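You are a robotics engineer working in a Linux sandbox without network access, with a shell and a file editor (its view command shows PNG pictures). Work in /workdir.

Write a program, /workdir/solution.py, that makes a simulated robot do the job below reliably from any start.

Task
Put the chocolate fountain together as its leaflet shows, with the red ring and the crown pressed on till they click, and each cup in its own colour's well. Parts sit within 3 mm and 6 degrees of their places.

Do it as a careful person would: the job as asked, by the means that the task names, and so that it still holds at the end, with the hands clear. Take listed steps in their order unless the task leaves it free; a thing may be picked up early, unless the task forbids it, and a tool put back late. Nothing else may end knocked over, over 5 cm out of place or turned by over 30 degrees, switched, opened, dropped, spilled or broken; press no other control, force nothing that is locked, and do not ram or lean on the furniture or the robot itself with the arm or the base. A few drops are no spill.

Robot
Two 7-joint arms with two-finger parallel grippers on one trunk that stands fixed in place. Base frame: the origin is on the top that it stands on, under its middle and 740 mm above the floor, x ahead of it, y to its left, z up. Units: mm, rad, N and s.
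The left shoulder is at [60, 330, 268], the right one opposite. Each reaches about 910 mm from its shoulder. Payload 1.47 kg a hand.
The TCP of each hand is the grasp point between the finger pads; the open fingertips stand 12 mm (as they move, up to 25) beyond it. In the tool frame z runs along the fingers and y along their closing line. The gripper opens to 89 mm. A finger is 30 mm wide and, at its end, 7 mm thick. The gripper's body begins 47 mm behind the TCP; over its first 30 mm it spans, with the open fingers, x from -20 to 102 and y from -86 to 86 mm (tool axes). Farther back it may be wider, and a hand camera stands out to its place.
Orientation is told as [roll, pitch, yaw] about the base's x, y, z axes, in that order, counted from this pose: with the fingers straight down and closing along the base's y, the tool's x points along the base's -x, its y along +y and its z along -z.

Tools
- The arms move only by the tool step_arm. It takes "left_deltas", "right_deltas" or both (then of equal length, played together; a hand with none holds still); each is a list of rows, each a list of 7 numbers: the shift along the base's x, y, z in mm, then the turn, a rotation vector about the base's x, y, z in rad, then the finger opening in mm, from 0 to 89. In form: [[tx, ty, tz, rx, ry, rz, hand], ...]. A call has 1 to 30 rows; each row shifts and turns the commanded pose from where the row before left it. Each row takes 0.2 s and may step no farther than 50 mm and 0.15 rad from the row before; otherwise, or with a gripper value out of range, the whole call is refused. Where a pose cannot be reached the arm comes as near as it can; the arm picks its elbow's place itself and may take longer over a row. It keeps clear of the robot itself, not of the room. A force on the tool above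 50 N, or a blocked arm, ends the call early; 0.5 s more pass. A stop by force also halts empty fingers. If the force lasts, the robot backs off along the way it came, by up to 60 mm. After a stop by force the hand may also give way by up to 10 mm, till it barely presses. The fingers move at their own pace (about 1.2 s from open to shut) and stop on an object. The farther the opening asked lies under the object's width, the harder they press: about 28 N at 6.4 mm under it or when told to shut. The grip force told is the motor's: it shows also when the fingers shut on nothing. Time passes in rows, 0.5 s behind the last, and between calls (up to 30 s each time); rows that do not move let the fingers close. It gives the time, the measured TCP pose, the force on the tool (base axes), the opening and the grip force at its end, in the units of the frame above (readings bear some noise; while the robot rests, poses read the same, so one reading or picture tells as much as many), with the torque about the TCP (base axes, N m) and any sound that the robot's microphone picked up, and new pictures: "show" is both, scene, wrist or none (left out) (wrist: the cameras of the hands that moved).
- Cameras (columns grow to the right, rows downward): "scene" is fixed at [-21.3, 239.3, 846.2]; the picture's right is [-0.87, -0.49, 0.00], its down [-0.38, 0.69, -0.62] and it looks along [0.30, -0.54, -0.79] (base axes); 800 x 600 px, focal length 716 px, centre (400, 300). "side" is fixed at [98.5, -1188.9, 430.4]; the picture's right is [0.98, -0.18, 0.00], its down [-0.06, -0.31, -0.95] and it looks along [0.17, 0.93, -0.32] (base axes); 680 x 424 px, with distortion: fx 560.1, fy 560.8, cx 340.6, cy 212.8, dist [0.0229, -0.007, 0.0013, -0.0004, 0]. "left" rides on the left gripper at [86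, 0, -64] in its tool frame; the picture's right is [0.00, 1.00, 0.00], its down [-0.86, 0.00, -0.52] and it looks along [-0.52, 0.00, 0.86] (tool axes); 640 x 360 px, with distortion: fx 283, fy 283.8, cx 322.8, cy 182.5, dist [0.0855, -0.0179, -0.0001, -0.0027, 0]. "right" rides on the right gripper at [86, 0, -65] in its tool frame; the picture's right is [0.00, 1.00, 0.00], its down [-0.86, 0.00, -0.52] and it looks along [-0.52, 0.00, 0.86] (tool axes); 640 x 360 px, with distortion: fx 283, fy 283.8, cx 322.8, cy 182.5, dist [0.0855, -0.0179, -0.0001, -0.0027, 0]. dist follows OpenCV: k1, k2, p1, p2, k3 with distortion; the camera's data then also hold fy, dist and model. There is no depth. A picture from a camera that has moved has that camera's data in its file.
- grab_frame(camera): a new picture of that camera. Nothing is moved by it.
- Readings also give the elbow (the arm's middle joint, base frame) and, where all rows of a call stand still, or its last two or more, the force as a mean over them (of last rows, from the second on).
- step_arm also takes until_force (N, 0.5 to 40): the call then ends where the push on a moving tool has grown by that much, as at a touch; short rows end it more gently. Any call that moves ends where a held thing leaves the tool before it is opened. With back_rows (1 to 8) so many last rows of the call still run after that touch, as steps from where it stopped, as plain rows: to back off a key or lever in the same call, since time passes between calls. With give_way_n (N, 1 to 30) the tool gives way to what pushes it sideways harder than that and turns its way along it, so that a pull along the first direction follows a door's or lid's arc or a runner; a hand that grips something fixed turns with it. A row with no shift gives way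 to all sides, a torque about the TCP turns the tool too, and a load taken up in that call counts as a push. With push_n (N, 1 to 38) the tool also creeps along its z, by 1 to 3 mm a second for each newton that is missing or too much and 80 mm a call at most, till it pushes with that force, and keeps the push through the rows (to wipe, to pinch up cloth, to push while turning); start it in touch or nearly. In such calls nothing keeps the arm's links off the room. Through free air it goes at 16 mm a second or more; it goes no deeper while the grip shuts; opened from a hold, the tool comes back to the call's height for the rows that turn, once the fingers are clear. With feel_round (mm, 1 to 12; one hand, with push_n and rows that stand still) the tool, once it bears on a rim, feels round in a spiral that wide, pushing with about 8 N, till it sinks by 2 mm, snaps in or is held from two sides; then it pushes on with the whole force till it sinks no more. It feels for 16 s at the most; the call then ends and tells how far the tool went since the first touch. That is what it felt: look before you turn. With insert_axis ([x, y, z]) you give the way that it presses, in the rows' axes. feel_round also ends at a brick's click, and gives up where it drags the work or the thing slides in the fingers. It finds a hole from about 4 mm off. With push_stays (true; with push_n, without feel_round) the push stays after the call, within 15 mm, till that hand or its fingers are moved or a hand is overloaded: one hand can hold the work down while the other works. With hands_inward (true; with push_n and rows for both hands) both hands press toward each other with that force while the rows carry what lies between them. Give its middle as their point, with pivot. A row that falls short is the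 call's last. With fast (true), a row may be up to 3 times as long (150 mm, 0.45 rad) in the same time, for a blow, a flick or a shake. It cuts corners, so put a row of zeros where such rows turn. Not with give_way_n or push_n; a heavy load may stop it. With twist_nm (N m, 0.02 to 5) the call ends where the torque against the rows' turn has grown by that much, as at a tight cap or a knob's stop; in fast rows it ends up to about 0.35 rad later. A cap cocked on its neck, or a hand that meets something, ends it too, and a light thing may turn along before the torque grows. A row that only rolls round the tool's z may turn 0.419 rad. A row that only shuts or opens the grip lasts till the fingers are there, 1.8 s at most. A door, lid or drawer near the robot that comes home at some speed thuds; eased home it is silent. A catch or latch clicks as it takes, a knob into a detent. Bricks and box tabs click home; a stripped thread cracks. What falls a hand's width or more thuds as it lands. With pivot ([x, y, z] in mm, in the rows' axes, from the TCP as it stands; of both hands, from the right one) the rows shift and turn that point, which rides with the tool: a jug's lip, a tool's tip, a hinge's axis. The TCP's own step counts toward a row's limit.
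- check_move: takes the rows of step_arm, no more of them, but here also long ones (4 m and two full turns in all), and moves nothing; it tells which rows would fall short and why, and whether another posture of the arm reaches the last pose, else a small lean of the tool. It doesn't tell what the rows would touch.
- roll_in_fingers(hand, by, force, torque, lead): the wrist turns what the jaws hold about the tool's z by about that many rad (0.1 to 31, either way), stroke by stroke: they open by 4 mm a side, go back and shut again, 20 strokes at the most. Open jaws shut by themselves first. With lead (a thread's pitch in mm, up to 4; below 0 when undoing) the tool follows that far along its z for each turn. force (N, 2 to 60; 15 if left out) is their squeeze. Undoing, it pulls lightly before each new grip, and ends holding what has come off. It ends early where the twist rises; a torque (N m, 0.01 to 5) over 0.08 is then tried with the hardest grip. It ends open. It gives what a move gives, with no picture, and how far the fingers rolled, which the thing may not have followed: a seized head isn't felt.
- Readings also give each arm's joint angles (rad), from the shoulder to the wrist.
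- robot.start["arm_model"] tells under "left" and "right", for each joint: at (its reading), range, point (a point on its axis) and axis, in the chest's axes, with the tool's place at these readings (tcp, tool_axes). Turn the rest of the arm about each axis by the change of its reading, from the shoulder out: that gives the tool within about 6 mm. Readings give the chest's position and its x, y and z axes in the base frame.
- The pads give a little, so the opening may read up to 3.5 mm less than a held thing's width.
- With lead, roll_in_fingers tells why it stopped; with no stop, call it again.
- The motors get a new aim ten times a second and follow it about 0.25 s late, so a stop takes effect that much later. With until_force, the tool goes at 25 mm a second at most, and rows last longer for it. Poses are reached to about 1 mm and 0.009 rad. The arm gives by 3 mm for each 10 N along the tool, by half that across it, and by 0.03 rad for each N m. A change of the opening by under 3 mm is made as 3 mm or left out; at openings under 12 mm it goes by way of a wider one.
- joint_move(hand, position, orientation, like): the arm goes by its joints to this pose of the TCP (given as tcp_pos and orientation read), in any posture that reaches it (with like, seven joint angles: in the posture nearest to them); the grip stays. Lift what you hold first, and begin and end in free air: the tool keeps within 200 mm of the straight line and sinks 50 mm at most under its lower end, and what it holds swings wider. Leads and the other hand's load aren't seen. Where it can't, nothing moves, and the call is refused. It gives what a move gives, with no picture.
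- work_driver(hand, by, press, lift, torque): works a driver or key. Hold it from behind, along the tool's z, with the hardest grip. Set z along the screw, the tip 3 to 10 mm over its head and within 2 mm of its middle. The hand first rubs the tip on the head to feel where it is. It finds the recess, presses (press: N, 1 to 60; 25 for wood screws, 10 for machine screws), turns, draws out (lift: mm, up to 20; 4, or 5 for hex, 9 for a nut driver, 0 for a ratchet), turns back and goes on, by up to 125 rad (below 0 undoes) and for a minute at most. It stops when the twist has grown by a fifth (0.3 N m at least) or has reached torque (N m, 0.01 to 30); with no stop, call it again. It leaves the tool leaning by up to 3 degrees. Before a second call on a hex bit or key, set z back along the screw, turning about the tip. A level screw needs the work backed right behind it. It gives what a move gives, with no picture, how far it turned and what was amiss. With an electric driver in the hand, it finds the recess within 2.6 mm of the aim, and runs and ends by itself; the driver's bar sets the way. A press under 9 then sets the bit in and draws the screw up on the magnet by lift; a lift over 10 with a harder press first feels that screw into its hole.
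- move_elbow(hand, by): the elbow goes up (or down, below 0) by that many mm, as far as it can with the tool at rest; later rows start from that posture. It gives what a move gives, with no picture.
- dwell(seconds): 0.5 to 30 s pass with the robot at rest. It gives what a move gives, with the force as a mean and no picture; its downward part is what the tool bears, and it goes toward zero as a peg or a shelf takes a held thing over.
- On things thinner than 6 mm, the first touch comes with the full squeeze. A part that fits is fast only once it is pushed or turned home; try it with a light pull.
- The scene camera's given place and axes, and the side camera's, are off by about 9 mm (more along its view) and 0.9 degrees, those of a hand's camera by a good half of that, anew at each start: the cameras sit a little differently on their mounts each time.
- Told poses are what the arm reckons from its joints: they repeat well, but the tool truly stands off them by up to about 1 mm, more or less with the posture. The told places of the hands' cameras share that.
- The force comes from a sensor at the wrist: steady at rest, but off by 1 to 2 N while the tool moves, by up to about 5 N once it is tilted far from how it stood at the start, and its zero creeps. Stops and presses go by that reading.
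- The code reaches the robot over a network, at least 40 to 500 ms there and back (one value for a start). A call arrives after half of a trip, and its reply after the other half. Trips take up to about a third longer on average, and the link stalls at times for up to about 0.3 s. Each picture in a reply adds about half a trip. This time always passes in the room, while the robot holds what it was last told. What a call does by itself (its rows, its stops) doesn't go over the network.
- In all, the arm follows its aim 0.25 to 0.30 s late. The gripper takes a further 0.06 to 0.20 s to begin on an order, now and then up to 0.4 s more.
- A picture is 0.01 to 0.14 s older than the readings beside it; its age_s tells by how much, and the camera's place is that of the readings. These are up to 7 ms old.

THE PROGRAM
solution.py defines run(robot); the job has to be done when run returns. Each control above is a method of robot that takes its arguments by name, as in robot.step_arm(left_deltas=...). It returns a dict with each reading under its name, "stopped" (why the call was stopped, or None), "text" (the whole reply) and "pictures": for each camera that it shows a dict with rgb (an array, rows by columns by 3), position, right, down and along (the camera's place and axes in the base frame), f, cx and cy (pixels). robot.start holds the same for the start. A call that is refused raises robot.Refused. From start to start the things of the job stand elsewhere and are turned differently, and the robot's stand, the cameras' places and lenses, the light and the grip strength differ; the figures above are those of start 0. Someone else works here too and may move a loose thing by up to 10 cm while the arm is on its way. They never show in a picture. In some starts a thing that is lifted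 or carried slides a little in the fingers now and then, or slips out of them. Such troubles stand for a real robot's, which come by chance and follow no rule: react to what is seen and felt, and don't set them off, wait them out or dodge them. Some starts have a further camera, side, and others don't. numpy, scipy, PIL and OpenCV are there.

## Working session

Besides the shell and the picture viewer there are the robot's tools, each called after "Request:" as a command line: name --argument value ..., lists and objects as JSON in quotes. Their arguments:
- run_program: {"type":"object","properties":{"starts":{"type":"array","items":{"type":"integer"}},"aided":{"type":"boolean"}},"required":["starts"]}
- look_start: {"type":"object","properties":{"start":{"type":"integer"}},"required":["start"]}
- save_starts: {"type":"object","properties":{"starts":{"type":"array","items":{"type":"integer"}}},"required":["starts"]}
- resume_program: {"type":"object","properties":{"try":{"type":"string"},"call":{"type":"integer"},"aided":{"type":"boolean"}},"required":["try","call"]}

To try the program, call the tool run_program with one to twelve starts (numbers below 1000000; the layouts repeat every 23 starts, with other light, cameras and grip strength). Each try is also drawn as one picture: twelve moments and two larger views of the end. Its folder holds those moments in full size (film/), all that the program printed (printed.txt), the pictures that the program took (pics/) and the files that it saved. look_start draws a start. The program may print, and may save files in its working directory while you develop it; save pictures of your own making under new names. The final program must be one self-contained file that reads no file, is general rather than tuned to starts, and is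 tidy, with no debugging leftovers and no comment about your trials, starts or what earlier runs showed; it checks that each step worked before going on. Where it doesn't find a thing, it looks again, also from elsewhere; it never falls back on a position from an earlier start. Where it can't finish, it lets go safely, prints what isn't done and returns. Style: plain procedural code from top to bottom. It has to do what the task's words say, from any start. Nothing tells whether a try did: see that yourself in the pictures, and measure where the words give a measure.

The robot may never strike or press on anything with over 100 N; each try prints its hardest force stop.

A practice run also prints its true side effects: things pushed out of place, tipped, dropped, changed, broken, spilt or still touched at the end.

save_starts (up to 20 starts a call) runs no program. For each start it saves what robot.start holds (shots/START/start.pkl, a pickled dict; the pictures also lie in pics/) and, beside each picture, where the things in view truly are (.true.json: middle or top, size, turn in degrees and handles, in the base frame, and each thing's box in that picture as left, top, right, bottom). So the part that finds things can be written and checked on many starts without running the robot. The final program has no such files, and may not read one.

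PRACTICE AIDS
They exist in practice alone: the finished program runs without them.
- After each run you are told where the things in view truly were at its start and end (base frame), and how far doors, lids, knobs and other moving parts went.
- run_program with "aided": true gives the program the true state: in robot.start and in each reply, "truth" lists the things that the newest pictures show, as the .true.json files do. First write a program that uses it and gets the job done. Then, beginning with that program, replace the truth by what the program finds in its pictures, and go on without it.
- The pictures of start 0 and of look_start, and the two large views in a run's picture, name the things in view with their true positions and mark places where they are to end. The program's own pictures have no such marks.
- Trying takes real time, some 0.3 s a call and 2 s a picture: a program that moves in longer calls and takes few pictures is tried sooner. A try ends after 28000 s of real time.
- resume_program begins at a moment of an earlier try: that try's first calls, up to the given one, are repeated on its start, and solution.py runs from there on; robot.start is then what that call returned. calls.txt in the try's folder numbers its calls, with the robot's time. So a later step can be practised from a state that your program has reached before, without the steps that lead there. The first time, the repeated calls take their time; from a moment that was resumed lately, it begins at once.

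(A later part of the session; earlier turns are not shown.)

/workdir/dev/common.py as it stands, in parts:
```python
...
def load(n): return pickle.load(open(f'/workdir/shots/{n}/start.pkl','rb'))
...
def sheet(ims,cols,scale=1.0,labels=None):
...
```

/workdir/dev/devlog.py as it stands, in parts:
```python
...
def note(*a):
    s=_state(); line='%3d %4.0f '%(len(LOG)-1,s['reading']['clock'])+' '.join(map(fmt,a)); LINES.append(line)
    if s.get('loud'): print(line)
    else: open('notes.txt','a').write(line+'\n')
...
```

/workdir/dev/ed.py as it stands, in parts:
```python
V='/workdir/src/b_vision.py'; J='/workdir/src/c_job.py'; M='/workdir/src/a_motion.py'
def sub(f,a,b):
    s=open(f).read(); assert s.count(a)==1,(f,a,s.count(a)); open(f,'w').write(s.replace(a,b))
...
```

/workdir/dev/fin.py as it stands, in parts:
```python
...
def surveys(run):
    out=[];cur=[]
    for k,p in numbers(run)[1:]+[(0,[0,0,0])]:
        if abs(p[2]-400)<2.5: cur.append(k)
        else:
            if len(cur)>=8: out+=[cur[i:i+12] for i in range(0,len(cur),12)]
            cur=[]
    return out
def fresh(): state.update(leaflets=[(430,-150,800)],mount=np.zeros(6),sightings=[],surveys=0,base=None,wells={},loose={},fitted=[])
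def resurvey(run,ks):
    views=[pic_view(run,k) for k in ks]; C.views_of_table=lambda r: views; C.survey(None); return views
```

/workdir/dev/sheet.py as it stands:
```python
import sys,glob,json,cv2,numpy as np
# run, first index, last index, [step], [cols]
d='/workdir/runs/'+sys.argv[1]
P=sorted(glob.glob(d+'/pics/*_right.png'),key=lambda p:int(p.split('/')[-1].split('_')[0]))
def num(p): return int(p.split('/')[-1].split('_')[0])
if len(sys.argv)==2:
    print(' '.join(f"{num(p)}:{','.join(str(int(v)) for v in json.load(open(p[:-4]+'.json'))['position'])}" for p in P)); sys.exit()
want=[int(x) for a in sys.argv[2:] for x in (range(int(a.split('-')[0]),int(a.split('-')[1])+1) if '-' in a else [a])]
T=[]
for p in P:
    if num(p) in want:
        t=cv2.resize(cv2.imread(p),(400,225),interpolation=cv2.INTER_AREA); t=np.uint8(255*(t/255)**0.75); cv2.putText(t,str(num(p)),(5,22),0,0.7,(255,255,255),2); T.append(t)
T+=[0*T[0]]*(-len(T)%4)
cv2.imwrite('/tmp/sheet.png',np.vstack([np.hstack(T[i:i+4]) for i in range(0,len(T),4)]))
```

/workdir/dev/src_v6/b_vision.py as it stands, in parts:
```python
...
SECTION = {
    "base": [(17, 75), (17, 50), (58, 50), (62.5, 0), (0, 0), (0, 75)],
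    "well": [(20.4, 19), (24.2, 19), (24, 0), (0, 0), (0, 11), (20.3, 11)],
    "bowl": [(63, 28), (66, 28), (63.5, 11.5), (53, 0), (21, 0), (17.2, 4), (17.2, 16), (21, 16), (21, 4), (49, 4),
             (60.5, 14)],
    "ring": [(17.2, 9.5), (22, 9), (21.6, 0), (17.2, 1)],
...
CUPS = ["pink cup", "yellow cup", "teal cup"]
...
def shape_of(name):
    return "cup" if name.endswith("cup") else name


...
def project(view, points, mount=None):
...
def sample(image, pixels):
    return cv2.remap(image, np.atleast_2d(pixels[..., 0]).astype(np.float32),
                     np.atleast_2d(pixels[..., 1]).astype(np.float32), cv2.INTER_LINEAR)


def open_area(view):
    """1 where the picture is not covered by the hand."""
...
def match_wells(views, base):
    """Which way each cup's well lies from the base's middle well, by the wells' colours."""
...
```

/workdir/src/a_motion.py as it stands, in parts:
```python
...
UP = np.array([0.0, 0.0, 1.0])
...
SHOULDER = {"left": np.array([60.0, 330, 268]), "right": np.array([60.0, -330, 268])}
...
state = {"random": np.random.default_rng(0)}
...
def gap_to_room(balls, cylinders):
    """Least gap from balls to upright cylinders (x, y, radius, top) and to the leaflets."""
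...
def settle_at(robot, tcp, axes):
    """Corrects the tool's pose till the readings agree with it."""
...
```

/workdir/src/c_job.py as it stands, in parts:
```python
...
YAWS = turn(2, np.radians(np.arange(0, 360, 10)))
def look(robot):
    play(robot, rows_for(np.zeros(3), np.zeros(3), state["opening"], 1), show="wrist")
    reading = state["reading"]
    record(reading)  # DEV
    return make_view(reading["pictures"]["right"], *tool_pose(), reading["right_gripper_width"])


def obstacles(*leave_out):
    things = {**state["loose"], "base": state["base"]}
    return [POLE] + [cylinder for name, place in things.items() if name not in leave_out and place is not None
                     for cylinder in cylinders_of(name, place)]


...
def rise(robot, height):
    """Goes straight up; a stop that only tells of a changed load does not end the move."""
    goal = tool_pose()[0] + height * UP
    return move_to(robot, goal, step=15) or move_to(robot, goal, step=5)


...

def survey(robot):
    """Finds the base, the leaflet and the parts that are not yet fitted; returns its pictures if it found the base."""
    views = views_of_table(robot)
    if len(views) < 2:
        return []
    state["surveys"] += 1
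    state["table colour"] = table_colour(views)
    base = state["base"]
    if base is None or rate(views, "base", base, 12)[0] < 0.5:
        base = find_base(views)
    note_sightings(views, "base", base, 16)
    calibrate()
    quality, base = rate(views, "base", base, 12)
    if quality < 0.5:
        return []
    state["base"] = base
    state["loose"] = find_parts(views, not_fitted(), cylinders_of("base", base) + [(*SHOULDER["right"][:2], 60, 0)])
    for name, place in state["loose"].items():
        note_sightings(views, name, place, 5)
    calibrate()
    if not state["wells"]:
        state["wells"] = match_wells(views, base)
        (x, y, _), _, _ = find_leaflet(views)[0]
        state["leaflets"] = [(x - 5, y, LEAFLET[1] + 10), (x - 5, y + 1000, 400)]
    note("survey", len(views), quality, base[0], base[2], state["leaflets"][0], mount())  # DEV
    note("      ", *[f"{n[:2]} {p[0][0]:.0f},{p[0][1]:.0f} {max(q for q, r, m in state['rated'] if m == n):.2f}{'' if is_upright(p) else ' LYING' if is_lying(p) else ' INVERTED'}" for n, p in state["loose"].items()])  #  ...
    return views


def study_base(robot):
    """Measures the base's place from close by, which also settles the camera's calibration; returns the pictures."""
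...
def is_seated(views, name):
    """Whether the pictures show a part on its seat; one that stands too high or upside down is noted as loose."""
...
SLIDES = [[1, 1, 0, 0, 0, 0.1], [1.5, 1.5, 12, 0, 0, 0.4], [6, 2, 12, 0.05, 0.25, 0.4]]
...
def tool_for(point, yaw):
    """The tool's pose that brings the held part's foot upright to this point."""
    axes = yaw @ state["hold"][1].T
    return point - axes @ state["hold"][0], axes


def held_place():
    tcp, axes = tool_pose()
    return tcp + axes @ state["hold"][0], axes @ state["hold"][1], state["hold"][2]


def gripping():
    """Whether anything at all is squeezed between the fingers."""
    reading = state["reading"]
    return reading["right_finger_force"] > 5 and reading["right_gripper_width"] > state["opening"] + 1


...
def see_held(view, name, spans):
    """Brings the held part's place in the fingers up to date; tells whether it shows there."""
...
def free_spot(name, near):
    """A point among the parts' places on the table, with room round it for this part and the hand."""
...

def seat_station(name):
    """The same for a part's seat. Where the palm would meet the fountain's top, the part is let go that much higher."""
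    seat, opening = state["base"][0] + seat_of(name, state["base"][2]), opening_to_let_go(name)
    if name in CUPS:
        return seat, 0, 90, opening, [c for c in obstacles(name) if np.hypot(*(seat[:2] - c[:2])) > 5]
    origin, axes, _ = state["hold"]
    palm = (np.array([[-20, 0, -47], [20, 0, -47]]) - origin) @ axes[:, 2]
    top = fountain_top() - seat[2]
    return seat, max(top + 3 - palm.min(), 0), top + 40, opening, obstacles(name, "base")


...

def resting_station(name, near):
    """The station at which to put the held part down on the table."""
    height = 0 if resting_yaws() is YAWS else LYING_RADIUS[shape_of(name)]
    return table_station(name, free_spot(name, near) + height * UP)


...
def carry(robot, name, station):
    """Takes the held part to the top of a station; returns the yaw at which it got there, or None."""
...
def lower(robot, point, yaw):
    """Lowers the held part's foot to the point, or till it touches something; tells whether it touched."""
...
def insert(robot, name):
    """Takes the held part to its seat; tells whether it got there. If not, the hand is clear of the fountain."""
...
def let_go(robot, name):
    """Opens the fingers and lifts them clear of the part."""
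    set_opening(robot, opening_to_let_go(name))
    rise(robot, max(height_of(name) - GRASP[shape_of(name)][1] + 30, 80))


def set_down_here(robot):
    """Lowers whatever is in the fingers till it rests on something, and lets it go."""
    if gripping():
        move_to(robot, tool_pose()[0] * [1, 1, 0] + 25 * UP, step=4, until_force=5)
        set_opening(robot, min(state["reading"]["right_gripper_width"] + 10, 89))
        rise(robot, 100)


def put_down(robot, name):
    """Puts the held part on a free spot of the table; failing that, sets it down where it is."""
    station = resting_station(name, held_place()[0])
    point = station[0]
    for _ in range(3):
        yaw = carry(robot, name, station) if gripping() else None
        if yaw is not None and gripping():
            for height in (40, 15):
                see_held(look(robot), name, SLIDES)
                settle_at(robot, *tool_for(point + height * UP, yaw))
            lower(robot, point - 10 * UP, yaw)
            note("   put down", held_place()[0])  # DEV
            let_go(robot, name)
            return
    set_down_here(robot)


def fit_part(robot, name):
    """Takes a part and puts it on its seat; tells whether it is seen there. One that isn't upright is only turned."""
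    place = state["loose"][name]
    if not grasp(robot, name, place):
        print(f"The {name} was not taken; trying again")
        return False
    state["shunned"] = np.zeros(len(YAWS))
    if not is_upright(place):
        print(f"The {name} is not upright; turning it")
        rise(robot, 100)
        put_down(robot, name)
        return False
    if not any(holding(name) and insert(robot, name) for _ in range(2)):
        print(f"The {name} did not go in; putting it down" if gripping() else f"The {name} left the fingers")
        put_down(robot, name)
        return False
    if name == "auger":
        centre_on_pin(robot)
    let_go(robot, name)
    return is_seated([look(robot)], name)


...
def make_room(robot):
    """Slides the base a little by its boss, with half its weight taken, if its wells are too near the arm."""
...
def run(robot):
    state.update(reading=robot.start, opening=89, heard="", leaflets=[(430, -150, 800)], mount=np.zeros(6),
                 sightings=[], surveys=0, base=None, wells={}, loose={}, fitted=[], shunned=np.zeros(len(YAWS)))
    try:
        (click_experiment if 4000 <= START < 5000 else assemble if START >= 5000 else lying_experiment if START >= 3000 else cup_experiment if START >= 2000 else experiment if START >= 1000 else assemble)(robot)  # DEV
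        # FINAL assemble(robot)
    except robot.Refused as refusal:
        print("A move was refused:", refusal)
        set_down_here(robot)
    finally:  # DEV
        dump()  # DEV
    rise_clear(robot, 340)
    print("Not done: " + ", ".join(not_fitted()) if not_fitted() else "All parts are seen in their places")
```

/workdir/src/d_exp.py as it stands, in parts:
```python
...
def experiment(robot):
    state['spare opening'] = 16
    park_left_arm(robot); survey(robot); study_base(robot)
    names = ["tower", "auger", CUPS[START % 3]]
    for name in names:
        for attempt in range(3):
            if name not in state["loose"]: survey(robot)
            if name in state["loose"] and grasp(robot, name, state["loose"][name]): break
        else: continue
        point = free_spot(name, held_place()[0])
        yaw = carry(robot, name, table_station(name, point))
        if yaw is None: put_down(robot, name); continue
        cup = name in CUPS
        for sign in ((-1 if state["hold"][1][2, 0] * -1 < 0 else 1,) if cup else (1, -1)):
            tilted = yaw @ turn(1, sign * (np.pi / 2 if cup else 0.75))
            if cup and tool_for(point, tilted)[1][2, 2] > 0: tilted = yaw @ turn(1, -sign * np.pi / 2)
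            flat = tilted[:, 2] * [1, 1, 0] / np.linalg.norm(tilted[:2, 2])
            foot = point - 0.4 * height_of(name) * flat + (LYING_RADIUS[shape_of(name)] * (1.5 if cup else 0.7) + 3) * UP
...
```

```bash
cd /workdir; python3 dev/sheet.py 032_start161 | cut -c1-1300; python3 dev/ends.py 032
```

```text
0:100,-710,357 5:220,-621,400 8:380,-620,399 10:300,-540,399 13:301,-300,400 15:381,-461,400 19:220,99,400 22:300,180,399 24:381,100,399 27:301,-60,400 31:220,-460,400 37:380,-140,399 40:220,-221,400 44:171,-263,237 47:322,-222,237 49:194,-132,236 57:294,-140,243 62:293,-141,164 69:293,-140,143 79:169,-227,236 81:322,-172,236 84:206,-91,237 90:146,52,194 94:147,52,115 98:147,52,94 109:190,-96,221 125:153,-200,222 139:297,-535,195 143:300,-530,127 154:223,-651,400 157:383,-651,400 159:303,-570,400 161:303,-330,400 163:384,-491,400 167:222,70,399 169:304,149,400 171:383,69,400 173:303,-89,399 177:223,-490,400 182:382,-170,400 184:223,-250,400 190:223,-321,237 192:350,-261,237 194:236,-165,237 200:239,-596,399 202:398,-597,399 204:318,-516,400 206:318,-277,400 209:398,-437,399 212:239,123,400 215:319,203,400 217:399,123,400 219:319,-36,400 224:238,-436,399 228:399,-116,400 231:238,-197,399 235:211,-312,236 237:351,-261,236 239:236,-165,237 244:191,-626,400 246:351,-625,400 249:272,-546,400 251:270,-306,400 253:350,-465,400 257:191,94,400 259:271,174,400 261:351,94,400 264:270,-65,399 267:191,-465,400 272:350,-145,399 274:191,-225,400 280:210,-312,237 282:352,-246,237 284:237,-165,237 289:246,-636,400 292:406,-637,400 294:325,-557,399 296:325,-317,399 298:406,-476,400 301:245,83,400 
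```

View /workdir/runs/032_start161/film.png

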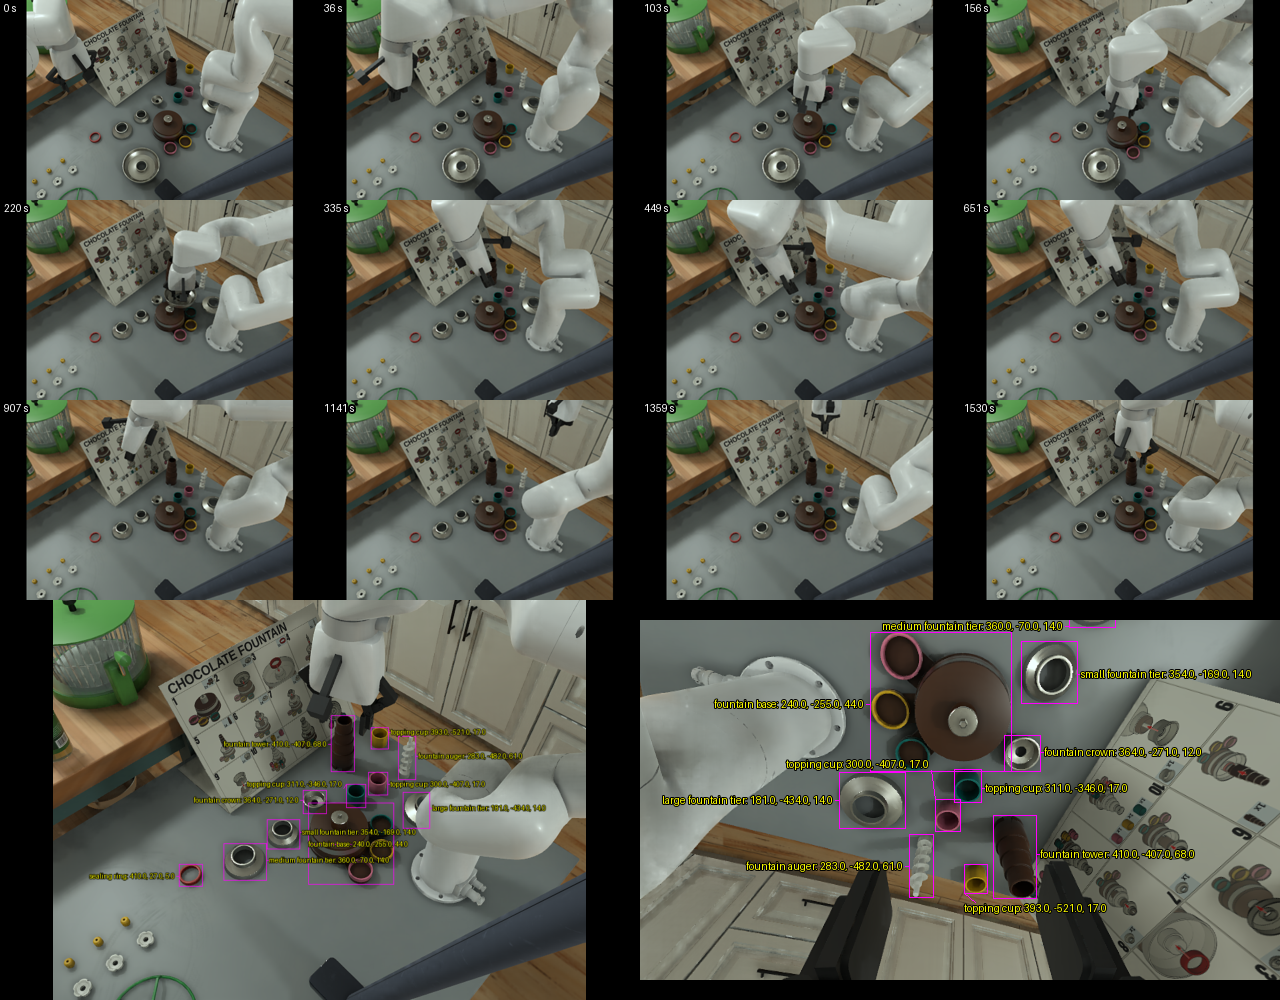

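```bash
cd /workdir; python3 dev/sheet.py 032_start161 79 81 84 98 109 125 139 143; cp /tmp/sheet.png /tmp/s161.png; grep -n "def free_spot" -A8 solution.py; python3 - <<'E'
import json,glob
for n in (79,81,84,109,125,139,143):
    j=json.load(open(f'/workdir/runs/032_start161/pics/{n:03d}_right.json')); print(n,j['position'],j['along'])
E
```

```text
1092:def free_spot(name, near):
1093-    """A point among the parts' places on the table, with room round it for this part and the hand."""
1094-    points = np.array([(x, y, 0) for x in range(150, 400, 10) for y in range(-600, -50, 10)], float)
1095-    room = gap_to_room(np.c_[points, 0 * points[:, 0]][:, None], obstacles(name))
1096-    from_column = np.linalg.norm((points - SHOULDER["right"])[:, :2], axis=1)
1097-    merit = np.minimum(room, 100) + 0.5 * np.minimum(from_column, 280) - 0.1 * np.linalg.norm(points - near, axis=1)
1098-    return points[np.argmax(merit)]
1099-
1100-
79 [169.6, -227.1, 236.4] [0.3986, 0.331, -0.8553]
81 [322.1, -172.0, 236.8] [-0.5192, -0.0003, -0.8547]
84 [206.2, -91.1, 237.1] [0.1754, -0.4877, -0.8552]
109 [190.5, -96.0, 221.9] [0.2583, -0.4486, -0.8556]
125 [153.3, -200.2, 222.0] [0.484, 0.1768, -0.857]
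139 [297.3, -535.1, 195.2] [-0.3981, -0.3302, -0.8558]
143 [300.3, -530.9, 127.8] [-0.4477, -0.3674, -0.8153]
```

View /tmp/s161.png

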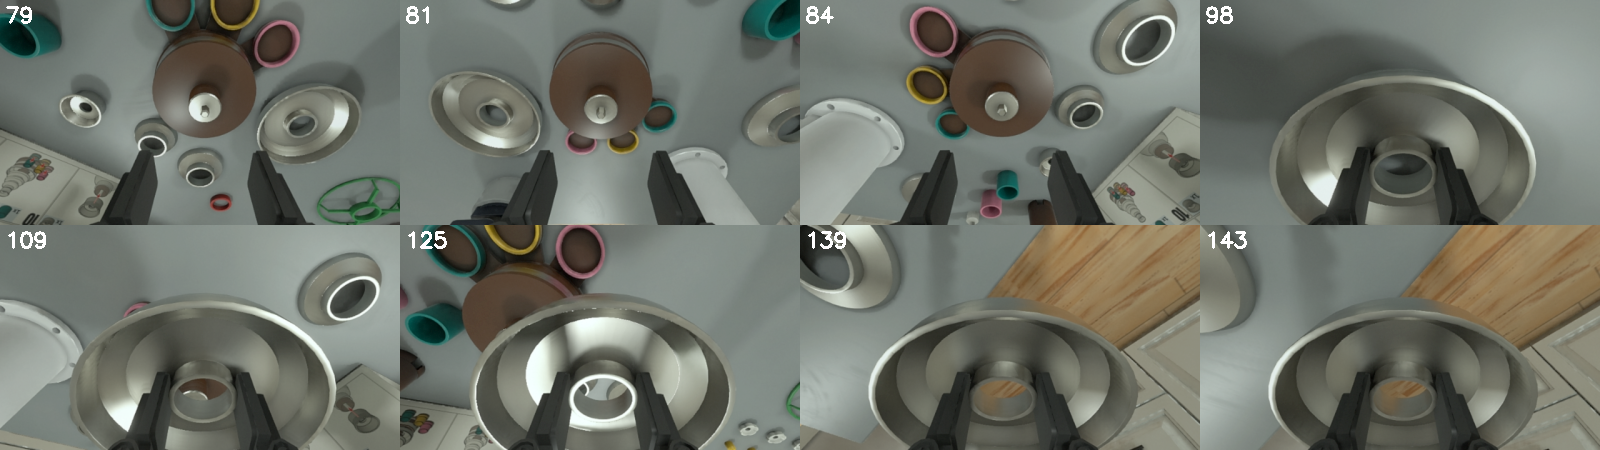

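View /tmp/ends.png

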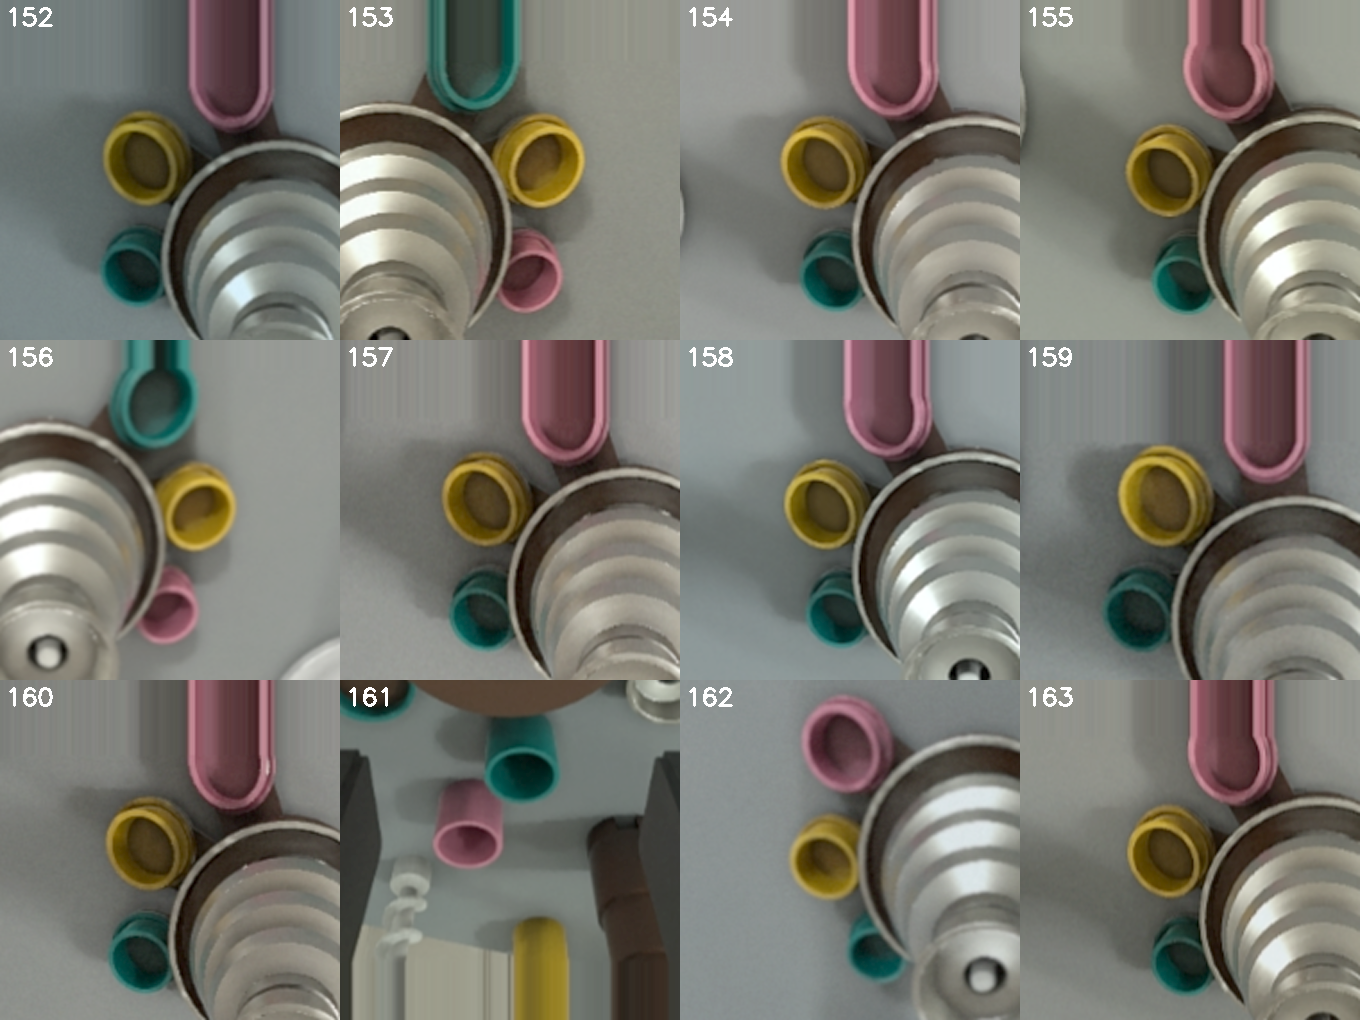

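```bash
cd /workdir
python3 dev/sheet.py 032_start159 | cut -c1-900; echo; sed -n 150,215p runs/032_start159/calls.txt | awk '{printf "%s:%s ", $1,$2}'; echo; grep -h "lowered False" runs/02[1-9]_*/notes.txt runs/030*/notes.txt | awk '{print $NF, $(NF-1)}' | awk '{print int($1)}' | sort -n | uniq -c | tr '\n' ';'; echo; grep -h "put down" runs/02[5-9]_*/notes.txt | cut -c1-80 | tr '\n' ';'
```

```text
0:-17,-729,429 5:219,-619,400 8:380,-619,399 10:299,-539,400 13:299,-300,400 15:380,-458,400 19:220,101,399 22:300,181,400 24:380,101,400 27:299,-58,400 31:219,-458,400 37:379,-139,400 40:220,-220,400 47:222,-377,237 50:350,-317,237 52:222,-227,236 62:351,-287,244 65:350,-287,165 71:351,-287,144 81:240,-401,237 83:380,-349,236 86:252,-259,236 90:172,-200,194 94:172,-199,114 98:172,-199,94 107:208,-335,221 111:209,-336,193 121:209,-334,224 132:204,-10,189 134:205,-9,109 141:205,-9,90 151:360,-389,216 155:361,-390,189 179:359,-391,230 186:382,-333,194 205:232,-658,261 211:233,-658,164 220:233,-658,145 232:282,-420,272 234:280,-419,243 253:283,-420,319 260:256,-668,276 263:256,-666,197 270:256,-668,176 278:380,-348,414 281:379,-349,387 328:349,-400,414 331:349,-400,388 346:348,-400,313 353:18,-545,204 355:18,-545,124 362:17,-546,104 375:351,-400,342 379:350,-400,315 390:350,-401,297 399:452

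150:278.1 151:279.6 152:280.9 153:283.0 154:284.0 155:284.9 156:285.8 157:287.3 158:288.2 159:289.1 160:291.6 161:292.5 162:293.4 163:294.4 164:295.3 165:296.2 166:297.9 167:299.5 168:301.5 169:303.1 170:304.9 171:305.9 172:306.8 173:307.7 174:308.6 175:309.9 176:310.8 177:311.7 178:317.4 179:318.4 180:319.6 181:320.6 182:321.5 183:323.4 184:324.3 185:325.3 186:326.2 187:327.7 188:328.7 189:331.2 190:332.7 191:334.7 192:335.7 193:337.8 194:338.8 195:340.3 196:341.2 197:342.1 198:343.1 199:344.1 200:345.8 201:346.8 202:348.1 203:349.0 204:349.9 205:353.3 206:354.3 207:355.3 208:356.2 209:357.1 210:358.3 211:359.2 212:360.1 213:364.1 214:370.3 215:371.6 
      1 -4;      1 -3;      1 -2;      2 2;      2 3;      6 4;     10 5;      2 8;      2 9;      2 10;      4 11;      2 12;      2 13;      2 14;      1 19;     11 20;     16 21;      2 22;
 25  266    put down [350.1 -600.1 0.4]; 42  405    put down [150.4 -598.4 0.1]; 25  232    put down [390.2 -289.9 0.2]; 19  164    put down [280.1 -560.6 21.0]; 24  234    put down [339.6 -70.2 20.1]; 29  291    put down [260.4 -140.0 20.7]; 46  448    put down [390.4 -119.4 -0.1]; 63  607    put down [279.6 -560.2 3.5];106 1001    put down [269.9 -130.7 3.8];132 1244    put down [390.4 -70.8 20.9];152 1431    put down [390.4 -69.3 2.2]; 19  159    put down [390.4 -450.6 9.0]; 24  218    put down [290.5 -500.5 9.5]; 29  276    put down [360.0 -210.0 20.7]; 19  148    put down [270.1 -529.8 19.5]; 24  194    put down [320.5 -440.1 20.1]; 29  242    put down [299.9 -59.6 19.5]; 46  377    put down [300.5 -59.1 4.0]; 78  614    put down [270.7 -529.9 4.6];104  830    put down [309.8 -460.5 5.0]; 19  144    put down [331.0 -460.3 20.4]; 24  193    put down [320.7 -599.8 20.2]; 29  238    put down [320.1 -380.2 20.3]; 46  377    put down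 [359.3 -460.7 3.4]; 51  423    put down [271.2 -440.0 3.7]; 91  750    put down [360.5 -459.9 3.8]; 19  167    put down [389.9 -440.1 21.5]; 24  234    put down [359.3 -210.2 18.2]; 41  384    put down [340.0 -439.7 -10.2]; 19  150    put down [269.9 -529.8 16.0]; 24  199    put down [330.5 -449.9 19.5]; 29  250    put down [299.9 -60.0 16.2]; 46  386    put down [310.4 -460.0 1.1]; 51  431    put down [300.2 -59.7 1.2]; 83  670    put down [259.9 -530.0 1.4]; 19  156    put down [359.6 -599.6 16.2]; 24  212    put down [300.3 -530.4 16.3]; 29  272    put down [150.4 -59.9 19.0]; 46  410    put down [389.2 -600.2 5.6]; 51  459    put down [310.1 -550.8 5.6]; 56  519    put down [149.3 -59.9 3.7]; 31  251    put down [379.7 -481.3 9.5]; 32  357    put down [390.0 -600.4 4.6]; 49  470    put down [339.8 -599.0 3.2];
```

```bash
cd /workdir; cat dev/fin.py; cat dev/vis.py | head -40; ls shots | head -50 | tr '\n' ' '; ls shots/0 shots/0/pics
```

```text
# views from the saved pictures of any run (also final builds)
from vis import *
import json, c_job as C
C.note=lambda *a: None; C.mount=lambda: None
CAM=np.array([[0,1,0],[-0.857,0,-0.515],[-0.515,0,0.857]]).T
def pic_view(run,k,opening=0):
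    p=f'/workdir/runs/{run}/pics/{k:03d}_right'; d=json.load(open(p+'.json')); d['rgb']=cv2.imread(p+'.png')[...,::-1].copy()
    A=np.array([d[x] for x in('right','down','along')]).T@CAM.T
    v=make_view(d,np.array(d['position'])-A@[86,0,-65],A,opening); v['rgb']=d['rgb']; v['k']=k; return v
def numbers(run):
    return sorted((int(os.path.basename(p).split('_')[0]),json.load(open(p))['position']) for p in glob.glob(f'/workdir/runs/{run}/pics/*_right.json'))
def surveys(run):
    out=[];cur=[]
    for k,p in numbers(run)[1:]+[(0,[0,0,0])]:
        if abs(p[2]-400)<2.5: cur.append(k)
        else:
            if len(cur)>=8: out+=[cur[i:i+12] for i in range(0,len(cur),12)]
            cur=[]
    return out
def fresh(): state.update(leaflets=[(430,-150,800)],mount=np.zeros(6),sightings=[],surveys=0,base=None,wells={},loose={},fitted=[])
def resurvey(run,ks):
    views=[pic_view(run,k) for k in ks]; C.views_of_table=lambda r: views; C.survey(None); return views
import sys; sys.path[:0]=['/workdir/dev','/workdir/src']
from common import *
import b_vision as V
from b_vision import *
def view_of(l):
    s=l['state']; A=Rotation.from_euler('xyz',s['right_orientation']).as_matrix()@FINGERS_DOWN
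    v=make_view(l,np.array(s['right_tcp_pos'],float),A,s['right_gripper_width']); v['rgb']=l['rgb']; v['tag']=l.get('tag'); v['truth']=l.get('truth'); v['tcp']=np.array(s['right_tcp_pos'],float); v['tool']=A
    return v
def logs(run):
    L=pickle.load(open(glob.glob(f'/workdir/runs/{run}/log.pkl')[0],'rb'))
    for l in L:
        if 'png' in l: l['rgb']=cv2.imdecode(l['png'],1)
    return L
def draw(v,items,zoom=3,size=None):
    im=cv2.resize(v['rgb'],None,fx=zoom,fy=zoom,interpolation=cv2.INTER_CUBIC); allp=[]
    m=cv2.resize(open_area(v),None,fx=zoom,fy=zoom)<0.5; im[m]=im[m]//2+np.uint8([0,0,60])
    for name,place in items:
        px=expected_edges(v,name,place)[0]; allp.append(px)
        for p in px: cv2.circle(im,tuple(np.int32((p+0.5)*zoom)),1,(0,255,0),-1)
    if size:
        p=np.vstack(allp)
        if len(p)==0: return np.zeros((size,size,3),np.uint8)
        c=((p.max(0)+p.min(0))/2+.5)*zoom; h=int((p.max(0)-p.min(0)).max()*zoom*0.6)+10
        im=cv2.resize(cv2.getRectSubPix(im,(2*h,2*h),tuple(map(float,c))),(size,size),interpolation=cv2.INTER_AREA)
    return im
def flat(x,y,z=0,spin=0): return (np.array([x,y,z],float),np.eye(3),spin)
SURVEYS=sorted(os.path.basename(p) for p in glob.glob('/workdir/runs/01[89]_start*'))
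NAMES={'fountain base':'base','fountain bowl':'bowl','fountain auger':'auger','fountain tower':'tower','large fountain tier':'large tier','medium fountain tier':'medium tier','small fountain tier':'small tier','topping cup':'cup','sealing ring':'ring','fountain crown':'crown','fountain leaflet':'leaflet'}
def truths(L):
    out=[]
    for l in L:
        for t in l['truth'] or []:
            if t['name'] in NAMES and not any(o[0]==NAMES[t['name']] and np.allclose(o[3],t['centre'][:2]) for o in out):
                c=np.array(t['centre'][:2],float); spin=np.radians(t['yaw']-90)
                out.append((NAMES[t['name']],c-28*heading(spin)[:2] if 'base' in t['name'] else c,spin,c))
    return out
state.update(fitted=[],mount=np.zeros(6),surveys=0,sightings=[],wells=dict(zip(CUPS,WELL_ANGLES)))
0 1 10 11 12 13 14 15 16 17 18 19 2 20 21 22 23 24 25 26 27 28 29 3 30 31 32 33 34 35 36 37 38 39 4 5 6 7 8 9 shots/0:
pics
start.pkl

shots/0/pics:
000_left.json
000_left.png
000_left.true.json
000_right.json
000_right.png
000_right.true.json
000_scene.json
000_scene.png
000_scene.true.json
000_side.json
000_side.png
000_side.true.json
```

```bash
cd /workdir; python3 - <<'E'
import glob,re
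for f in sorted(glob.glob('runs/0[23]*/notes.txt')):
    L=open(f).read().split('\n'); name=None
    for i,l in enumerate(L):
        m=re.match(r'\s*\d+\s+\d+ (\w[\w ]*) lean',l)
        if m: name=m.group(1)
        m=re.search(r'lowered False \[(\S+) (\S+) (\S+)\]',l)
        if m and 'tier' not in name: print(f[5:20],name,m.groups(),'|',L[i-2][9:60],'|',L[i+1][9:60])
E
```

```text
021_start51/not yellow cup ('0.1', '0.3', '5.6') |    fountain 0.75 [0.1 0.3 0.0] -0.00 |    pressed [203.0 -276.9 16.1]  [[-0.0, -0.0, -0.0]
021_start51/not yellow cup ('0.1', '0.3', '5.6') |    lowered False [0.1 0.3 5.6]  |    felt [203.0 -276.9 16.1] t of reach, approached 
021_start51/not yellow cup ('0.1', '0.3', '5.6') | ition: [-0.1, -0.0, 268.0] |    pressed [203.0 -276.9 16.1]  [[-0.0, -0.0, 0.0],
021_start51/not yellow cup ('0.1', '0.3', '5.6') |    lowered False [0.1 0.3 5.6]  |    refused [1.7 -1.0 0.1 2.6 2.5 -0.9 -0.6] [1.9 -1
021_start51/not yellow cup ('-0.1', '0.0', '2.7') |    fountain 0.75 [-0.1 -0.1 0.0] 0.00 |    seated 0.99 [-0.7 -0.1 -1.2]
021_start54/not yellow cup ('0.9', '0.9', '12.7') |    fountain 0.83 [0.0 -0.3 0.0] 0.00 |    pressed [199.5 -313.0 23.2]  [[5.0, 3.0, 0.0], [
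021_start54/not yellow cup ('0.9', '0.9', '12.7') |    lowered False [0.9 0.9 12.7]  |    felt [199.6 -312.8 22.2] out of reach, approache
021_start54/not yellow cup ('1.0', '1.1', '11.7') | ition: [0.1, -0.0, 267.9] |    pressed [199.6 -312.8 22.2]  [[5.0, 3.0, -0.0], 
021_start54/not yellow cup ('1.0', '1.1', '11.7') |    lowered False [1.0 1.1 11.7]  |    go_over failed -9.03 None
021_start54/not yellow cup ('0.6', '-0.5', '14.8') |    fountain 0.85 [0.3 0.8 0.0] 0.00 |    pressed [199.5 -313.9 25.3]  [[0.0, -0.0, -0.0],
021_start54/not yellow cup ('0.6', '-0.5', '14.8') |    lowered False [0.6 -0.5 14.8]  |    felt [199.3 -314.0 24.3] out of reach, approache
021_start54/not yellow cup ('0.4', '-0.6', '13.8') | ition: [0.1, -0.0, 267.9] |    pressed [199.3 -314.0 24.3]  [[0.0, 0.0, 0.0], [
021_start54/not yellow cup ('0.4', '-0.6', '13.8') |    lowered False [0.4 -0.6 13.8]  | survey 12 0.86 [287.3 -281.7 0.0] 3.48 (486.07 -431
021_start56/not yellow cup ('0.1', '0.3', '5.4') |    fountain 0.73 [-0.1 -0.3 0.0] 0.00 |    pressed [185.3 -277.9 15.9]  [[0.0, -0.0, 0.0], 
021_start56/not yellow cup ('0.1', '0.3', '5.4') |    lowered False [0.1 0.3 5.4]  |    felt [185.2 -279.0 14.0] t of reach, approached 
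021_start56/not yellow cup ('-0.0', '-0.8', '3.5') | ition: [0.1, 0.1, 268.0] |    pressed [185.2 -278.8 14.0]  [[2.0, -2.0, 2.0], 
021_start56/not yellow cup ('-0.0', '-0.6', '3.5') |    lowered False [-0.0 -0.8 3.5]  |    go_over failed -10.07 None
021_start56/not yellow cup ('0.3', '-0.4', '4.2') |    fountain 0.76 [-0.4 0.3 0.0] -0.00 |    pressed [185.2 -278.1 14.7]  [[-0.0, -0.0, 0.0],
021_start56/not yellow cup ('0.3', '-0.3', '4.2') |    lowered False [0.3 -0.4 4.2]  |    felt [186.8 -277.3 5.7] of: [0.524, 0.0]
021_start56/not yellow cup ('1.9', '0.4', '-4.8') | s: [[1.0, 0.0, 0.0], [0.0, 1.0, 0.0], [0.0, 0.0, 1. |    seated 0.99 [1.4 0.3 -0.0]
021_start56/not teal cup ('-0.2', '0.1', '5.7') |    fountain 0.79 [1.0 0.8 0.0] -0.01 |    pressed [201.4 -338.7 15.7]  [[-0.0, -0.0, -0.0]
021_start56/not teal cup ('0.0', '-0.0', '5.2') |    lowered False [-0.2 0.1 5.7]  |    felt [201.4 -338.7 15.7] t of reach, approached 
021_start56/not teal cup ('0.0', '-0.0', '5.2') | ition: [0.1, 0.1, 268.0] |    pressed [201.4 -338.7 15.7]  [[-0.0, 0.0, -0.0],
021_start56/not teal cup ('0.0', '-0.0', '5.2') |    lowered False [0.0 -0.0 5.2]  |    go_over failed -6.87 None
021_start56/not teal cup ('-0.2', '0.2', '4.8') |    fountain 0.83 [-0.2 0.1 0.0] -0.00 |    pressed [201.0 -338.3 15.3]  [[0.0, -0.0, 0.0], 
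021_start56/not teal cup ('-0.2', '0.2', '4.8') |    lowered False [-0.2 0.2 4.8]  |    felt [201.0 -338.3 15.3] t of reach, approached 
021_start56/not teal cup ('-0.2', '0.2', '4.8') | ition: [0.1, 0.1, 268.0] |    pressed [201.0 -338.3 15.3]  [[0.0, -0.0, -0.0],
021_start56/not teal cup ('-0.2', '0.2', '4.8') |    lowered False [-0.2 0.2 4.8]  | survey 12 0.85 [279.3 -286.8 0.0] 3.04 (483.37 -431
021_start57/not pink cup ('0.2', '-0.2', '11.3') |    fountain 0.77 [0.2 -0.7 0.0] -0.00 |    pressed [194.8 -345.4 21.8]  [[-0.0, 0.0, -0.0],
021_start57/not pink cup ('0.2', '-0.2', '11.3') |    lowered False [0.2 -0.2 11.3]  |    felt [194.8 -345.2 19.3] of reach, approached as
021_start57/not pink cup ('0.1', '-0.1', '8.8') | ition: [-0.1, -0.1, 268.1] |    pressed [194.8 -345.2 19.3]  [[0.0, 0.0, -0.0], 
021_start57/not pink cup ('0.2', '-0.1', '8.8') |    lowered False [0.1 -0.1 8.8]  |    go_over failed -10.99 None
021_start57/not pink cup ('-0.1', '-0.3', '10.6') |    fountain 0.80 [-0.1 0.4 0.0] -0.00 |    pressed [194.6 -344.8 21.1]  [[0.0, -0.0, 0.0], 
021_start57/not pink cup ('-0.1', '-0.3', '10.6') |    lowered False [-0.1 -0.3 10.6]  |    felt [194.5 -344.7 19.5] t of reach, approached 
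021_start57/not pink cup ('-0.2', '-0.2', '9.0') | ition: [-0.1, -0.1, 268.1] |    pressed [194.5 -344.7 19.5]  [[-0.0, 0.0, 0.0], 
021_start57/not pink cup ('-0.2', '-0.2', '9.0') |    lowered False [-0.2 -0.2 9.0]  | survey 12 0.88 [271.5 -398.4 0.0] 3.23 (433.16 -483
021_start57/not pink cup ('0.1', '-2.4', '2.2') |    lowered True [0.3 -0.9 7.7]  |    seated 0.78 [-1.1 -0.4 0.2]
022_start64/not auger ('-0.0', '-0.4', '-3.5') |    held 0.41 [-0.2 -0.1 -0.9] 0.01 23.90 |    play 16.10
022_start69/not auger ('0.5', '0.5', '-2.7') |    lowered True [0.6 0.2 5.6]  |    play 15.30
```

```bash
cd /workdir; cat > /tmp/e.py <<'E'
import sys; sys.path.insert(0,'/workdir/dev')
from ed import *
s=open(J).read()
a=s.index('def free_spot('); b=s.index('def seat_station(')
s=s[:a]+'''def free_spot(name, near):
    """A point with room for this part and the hand, well inside the stretch of table on which parts were seen."""
    points = np.array([(x, y, 0) for x in range(130, 450, 10) for y in range(-650, 150, 10)], float)
    inset = np.array([cv2.pointPolygonTest(state["ground"], (x, y), True) for x, y, _ in points])
    room = gap_to_room(np.c_[points, 0 * points[:, 0]][:, None], obstacles(name) + state["bad spots"])
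    room -= max(SECTION[shape_of(name)])[0]
    from_column = np.linalg.norm((points - SHOULDER["right"])[:, :2], axis=1)
    merit = np.minimum(room, 80) + 0.5 * np.minimum(from_column, 280) + 0.4 * np.minimum(inset, 80)
    merit -= 0.1 * np.linalg.norm(points - near, axis=1) + 300 * (room < 10) + 1000 * (inset < -10)
    return points[np.argmax(merit)]


'''+s[b:]
a=s.index('def put_down('); b=s.index('def fit_part(')
s=s[:a]+'''def put_down(robot, name):
    """Puts the held part on a free spot of the table; failing that, sets it down where it is."""
    for _ in range(4):
        if not gripping():
            break
        station = resting_station(name, held_place()[0])
        point, yaw = station[0], carry(robot, name, station)
        if yaw is not None and gripping():
            for height in (40, 15):
                see_held(look(robot), name, SLIDES)
                settle_at(robot, *tool_for(point + height * UP, yaw))
            touched = lower(robot, point - 10 * UP, yaw)
            note("   put down", held_place()[0], touched)  # DEV
            if touched:
                let_go(robot, name)
                break
            rise(robot, 70)
        state["bad spots"].append((*point[:2], 10, 0))
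    else:
        set_down_here(robot)
    state["bad spots"] = []


'''+s[b:]
open(J,'w').write(s)
sub(J,'''        state["wells"] = match_wells(views, base)
''','''        state["wells"] = match_wells(views, base)
        stands = [SHOULDER["right"], base[0]] + [place[0] for place in state["loose"].values()]
        state["ground"] = cv2.convexHull(np.float32(stands)[:, :2].copy())
''')
sub(J,'''            survey(robot)
            views = study_base(robot)
            seated = name not in state["loose"] and is_seated(views, name)
''','''            stand = state["base"][0]
            survey(robot)
            views = study_base(robot)
            if "bowl" in state["loose"] and np.linalg.norm(state["base"][0] - stand) > 15:
                print("The base has been moved")
                make_room(robot)
            seated = name not in state["loose"] and is_seated(views, name)
''')
sub(J,'''wells={}, loose={}, fitted=[], shunned=np.zeros(len(YAWS)))
''','''wells={}, loose={}, fitted=[], shunned=np.zeros(len(YAWS)))
''')
E
python3 /tmp/e.py; python3 - <<'E'
s=open('/workdir/src/c_job.py').read()
# the spots that failed belong to one put_down only: pass them along instead of keeping them in the state
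s=s.replace('def free_spot(name, near):','def free_spot(name, near, failed):').replace('obstacles(name) + state["bad spots"])','obstacles(name) + failed)')
s=s.replace('def resting_station(name, near):','def resting_station(name, near, failed=()):').replace('free_spot(name, near) + height * UP','free_spot(name, near, list(failed)) + height * UP')
a=s.index('def put_down('); b=s.index('def fit_part(')
s=s[:a]+'''def put_down(robot, name):
    """Puts the held part on a free spot of the table; failing that, sets it down where it is."""
    failed = []
    while gripping() and len(failed) < 4:
        station = resting_station(name, held_place()[0], failed)
        point, yaw = station[0], carry(robot, name, station)
        if yaw is not None and gripping():
            for height in (40, 15):
                see_held(look(robot), name, SLIDES)
                settle_at(robot, *tool_for(point + height * UP, yaw))
            if lower(robot, point - 10 * UP, yaw):
                note("   put down", held_place()[0])  # DEV
                let_go(robot, name)
                return
            note("   no touch", held_place()[0])  # DEV
            rise(robot, 70)
        failed.append((*point[:2], 10, 0))
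    set_down_here(robot)


'''+s[b:]
open('/workdir/src/c_job.py','w').write(s)
s=open('/workdir/src/d_exp.py').read().replace('free_spot(name, held_place()[0])','free_spot(name, held_place()[0], [])'); open('/workdir/src/d_exp.py','w').write(s)
E
cat > /tmp/t.py <<'E'
import sys; sys.path[:0]=['/workdir/dev','/workdir/src']
from fin import *
import time
T=[]
for run in ['032_start%d'%k for k in (161,162,153,152,157,160)]+['031_start149','031_start145']:
    fresh(); views=resurvey(run,surveys(run)[0])
    xs,ys=np.meshgrid(np.arange(600,-60,-2.5),np.arange(260,-760,-2.5),indexing='ij'); P=np.dstack([xs,ys,0*xs])
    acc=[]
    for v in views:
        px=project(v,P); c=sample(v['rgb'],px).astype(float); c[sample(open_area(v),px)<0.9]=np.nan; acc.append(c)
    import warnings; warnings.simplefilter('ignore')
    im=np.uint8(np.nan_to_num(np.nanmedian(acc,0)))[...,::-1].copy()
    to=lambda p:(int((260-p[1])/2.5),int((600-p[0])/2.5))
    cv2.polylines(im,[np.int32([to(p) for p in state['ground'][:,0]])],True,(0,255,0))
    for n in C.STACK+CUPS:
        t=time.time(); p=C.free_spot(n,state['base'][0] if n=='bowl' else state['loose'][n][0],[])
        cv2.circle(im,to(p),int(max(SECTION[shape_of(n)])[0]/2.5),(0,0,255)); cv2.putText(im,n[:2],to(p),0,0.35,(255,255,0))
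        state['loose'].pop(n)
    cv2.putText(im,run[-3:],(5,18),0,0.6,(255,255,255),2); T.append(im)
print(time.time()-t)
cv2.imwrite('/tmp/sheet.png',np.vstack([np.hstack(T[:4]),np.hstack(T[4:])]))
E
python3 /tmp/t.py
```

```text
0.00606989860534668
```

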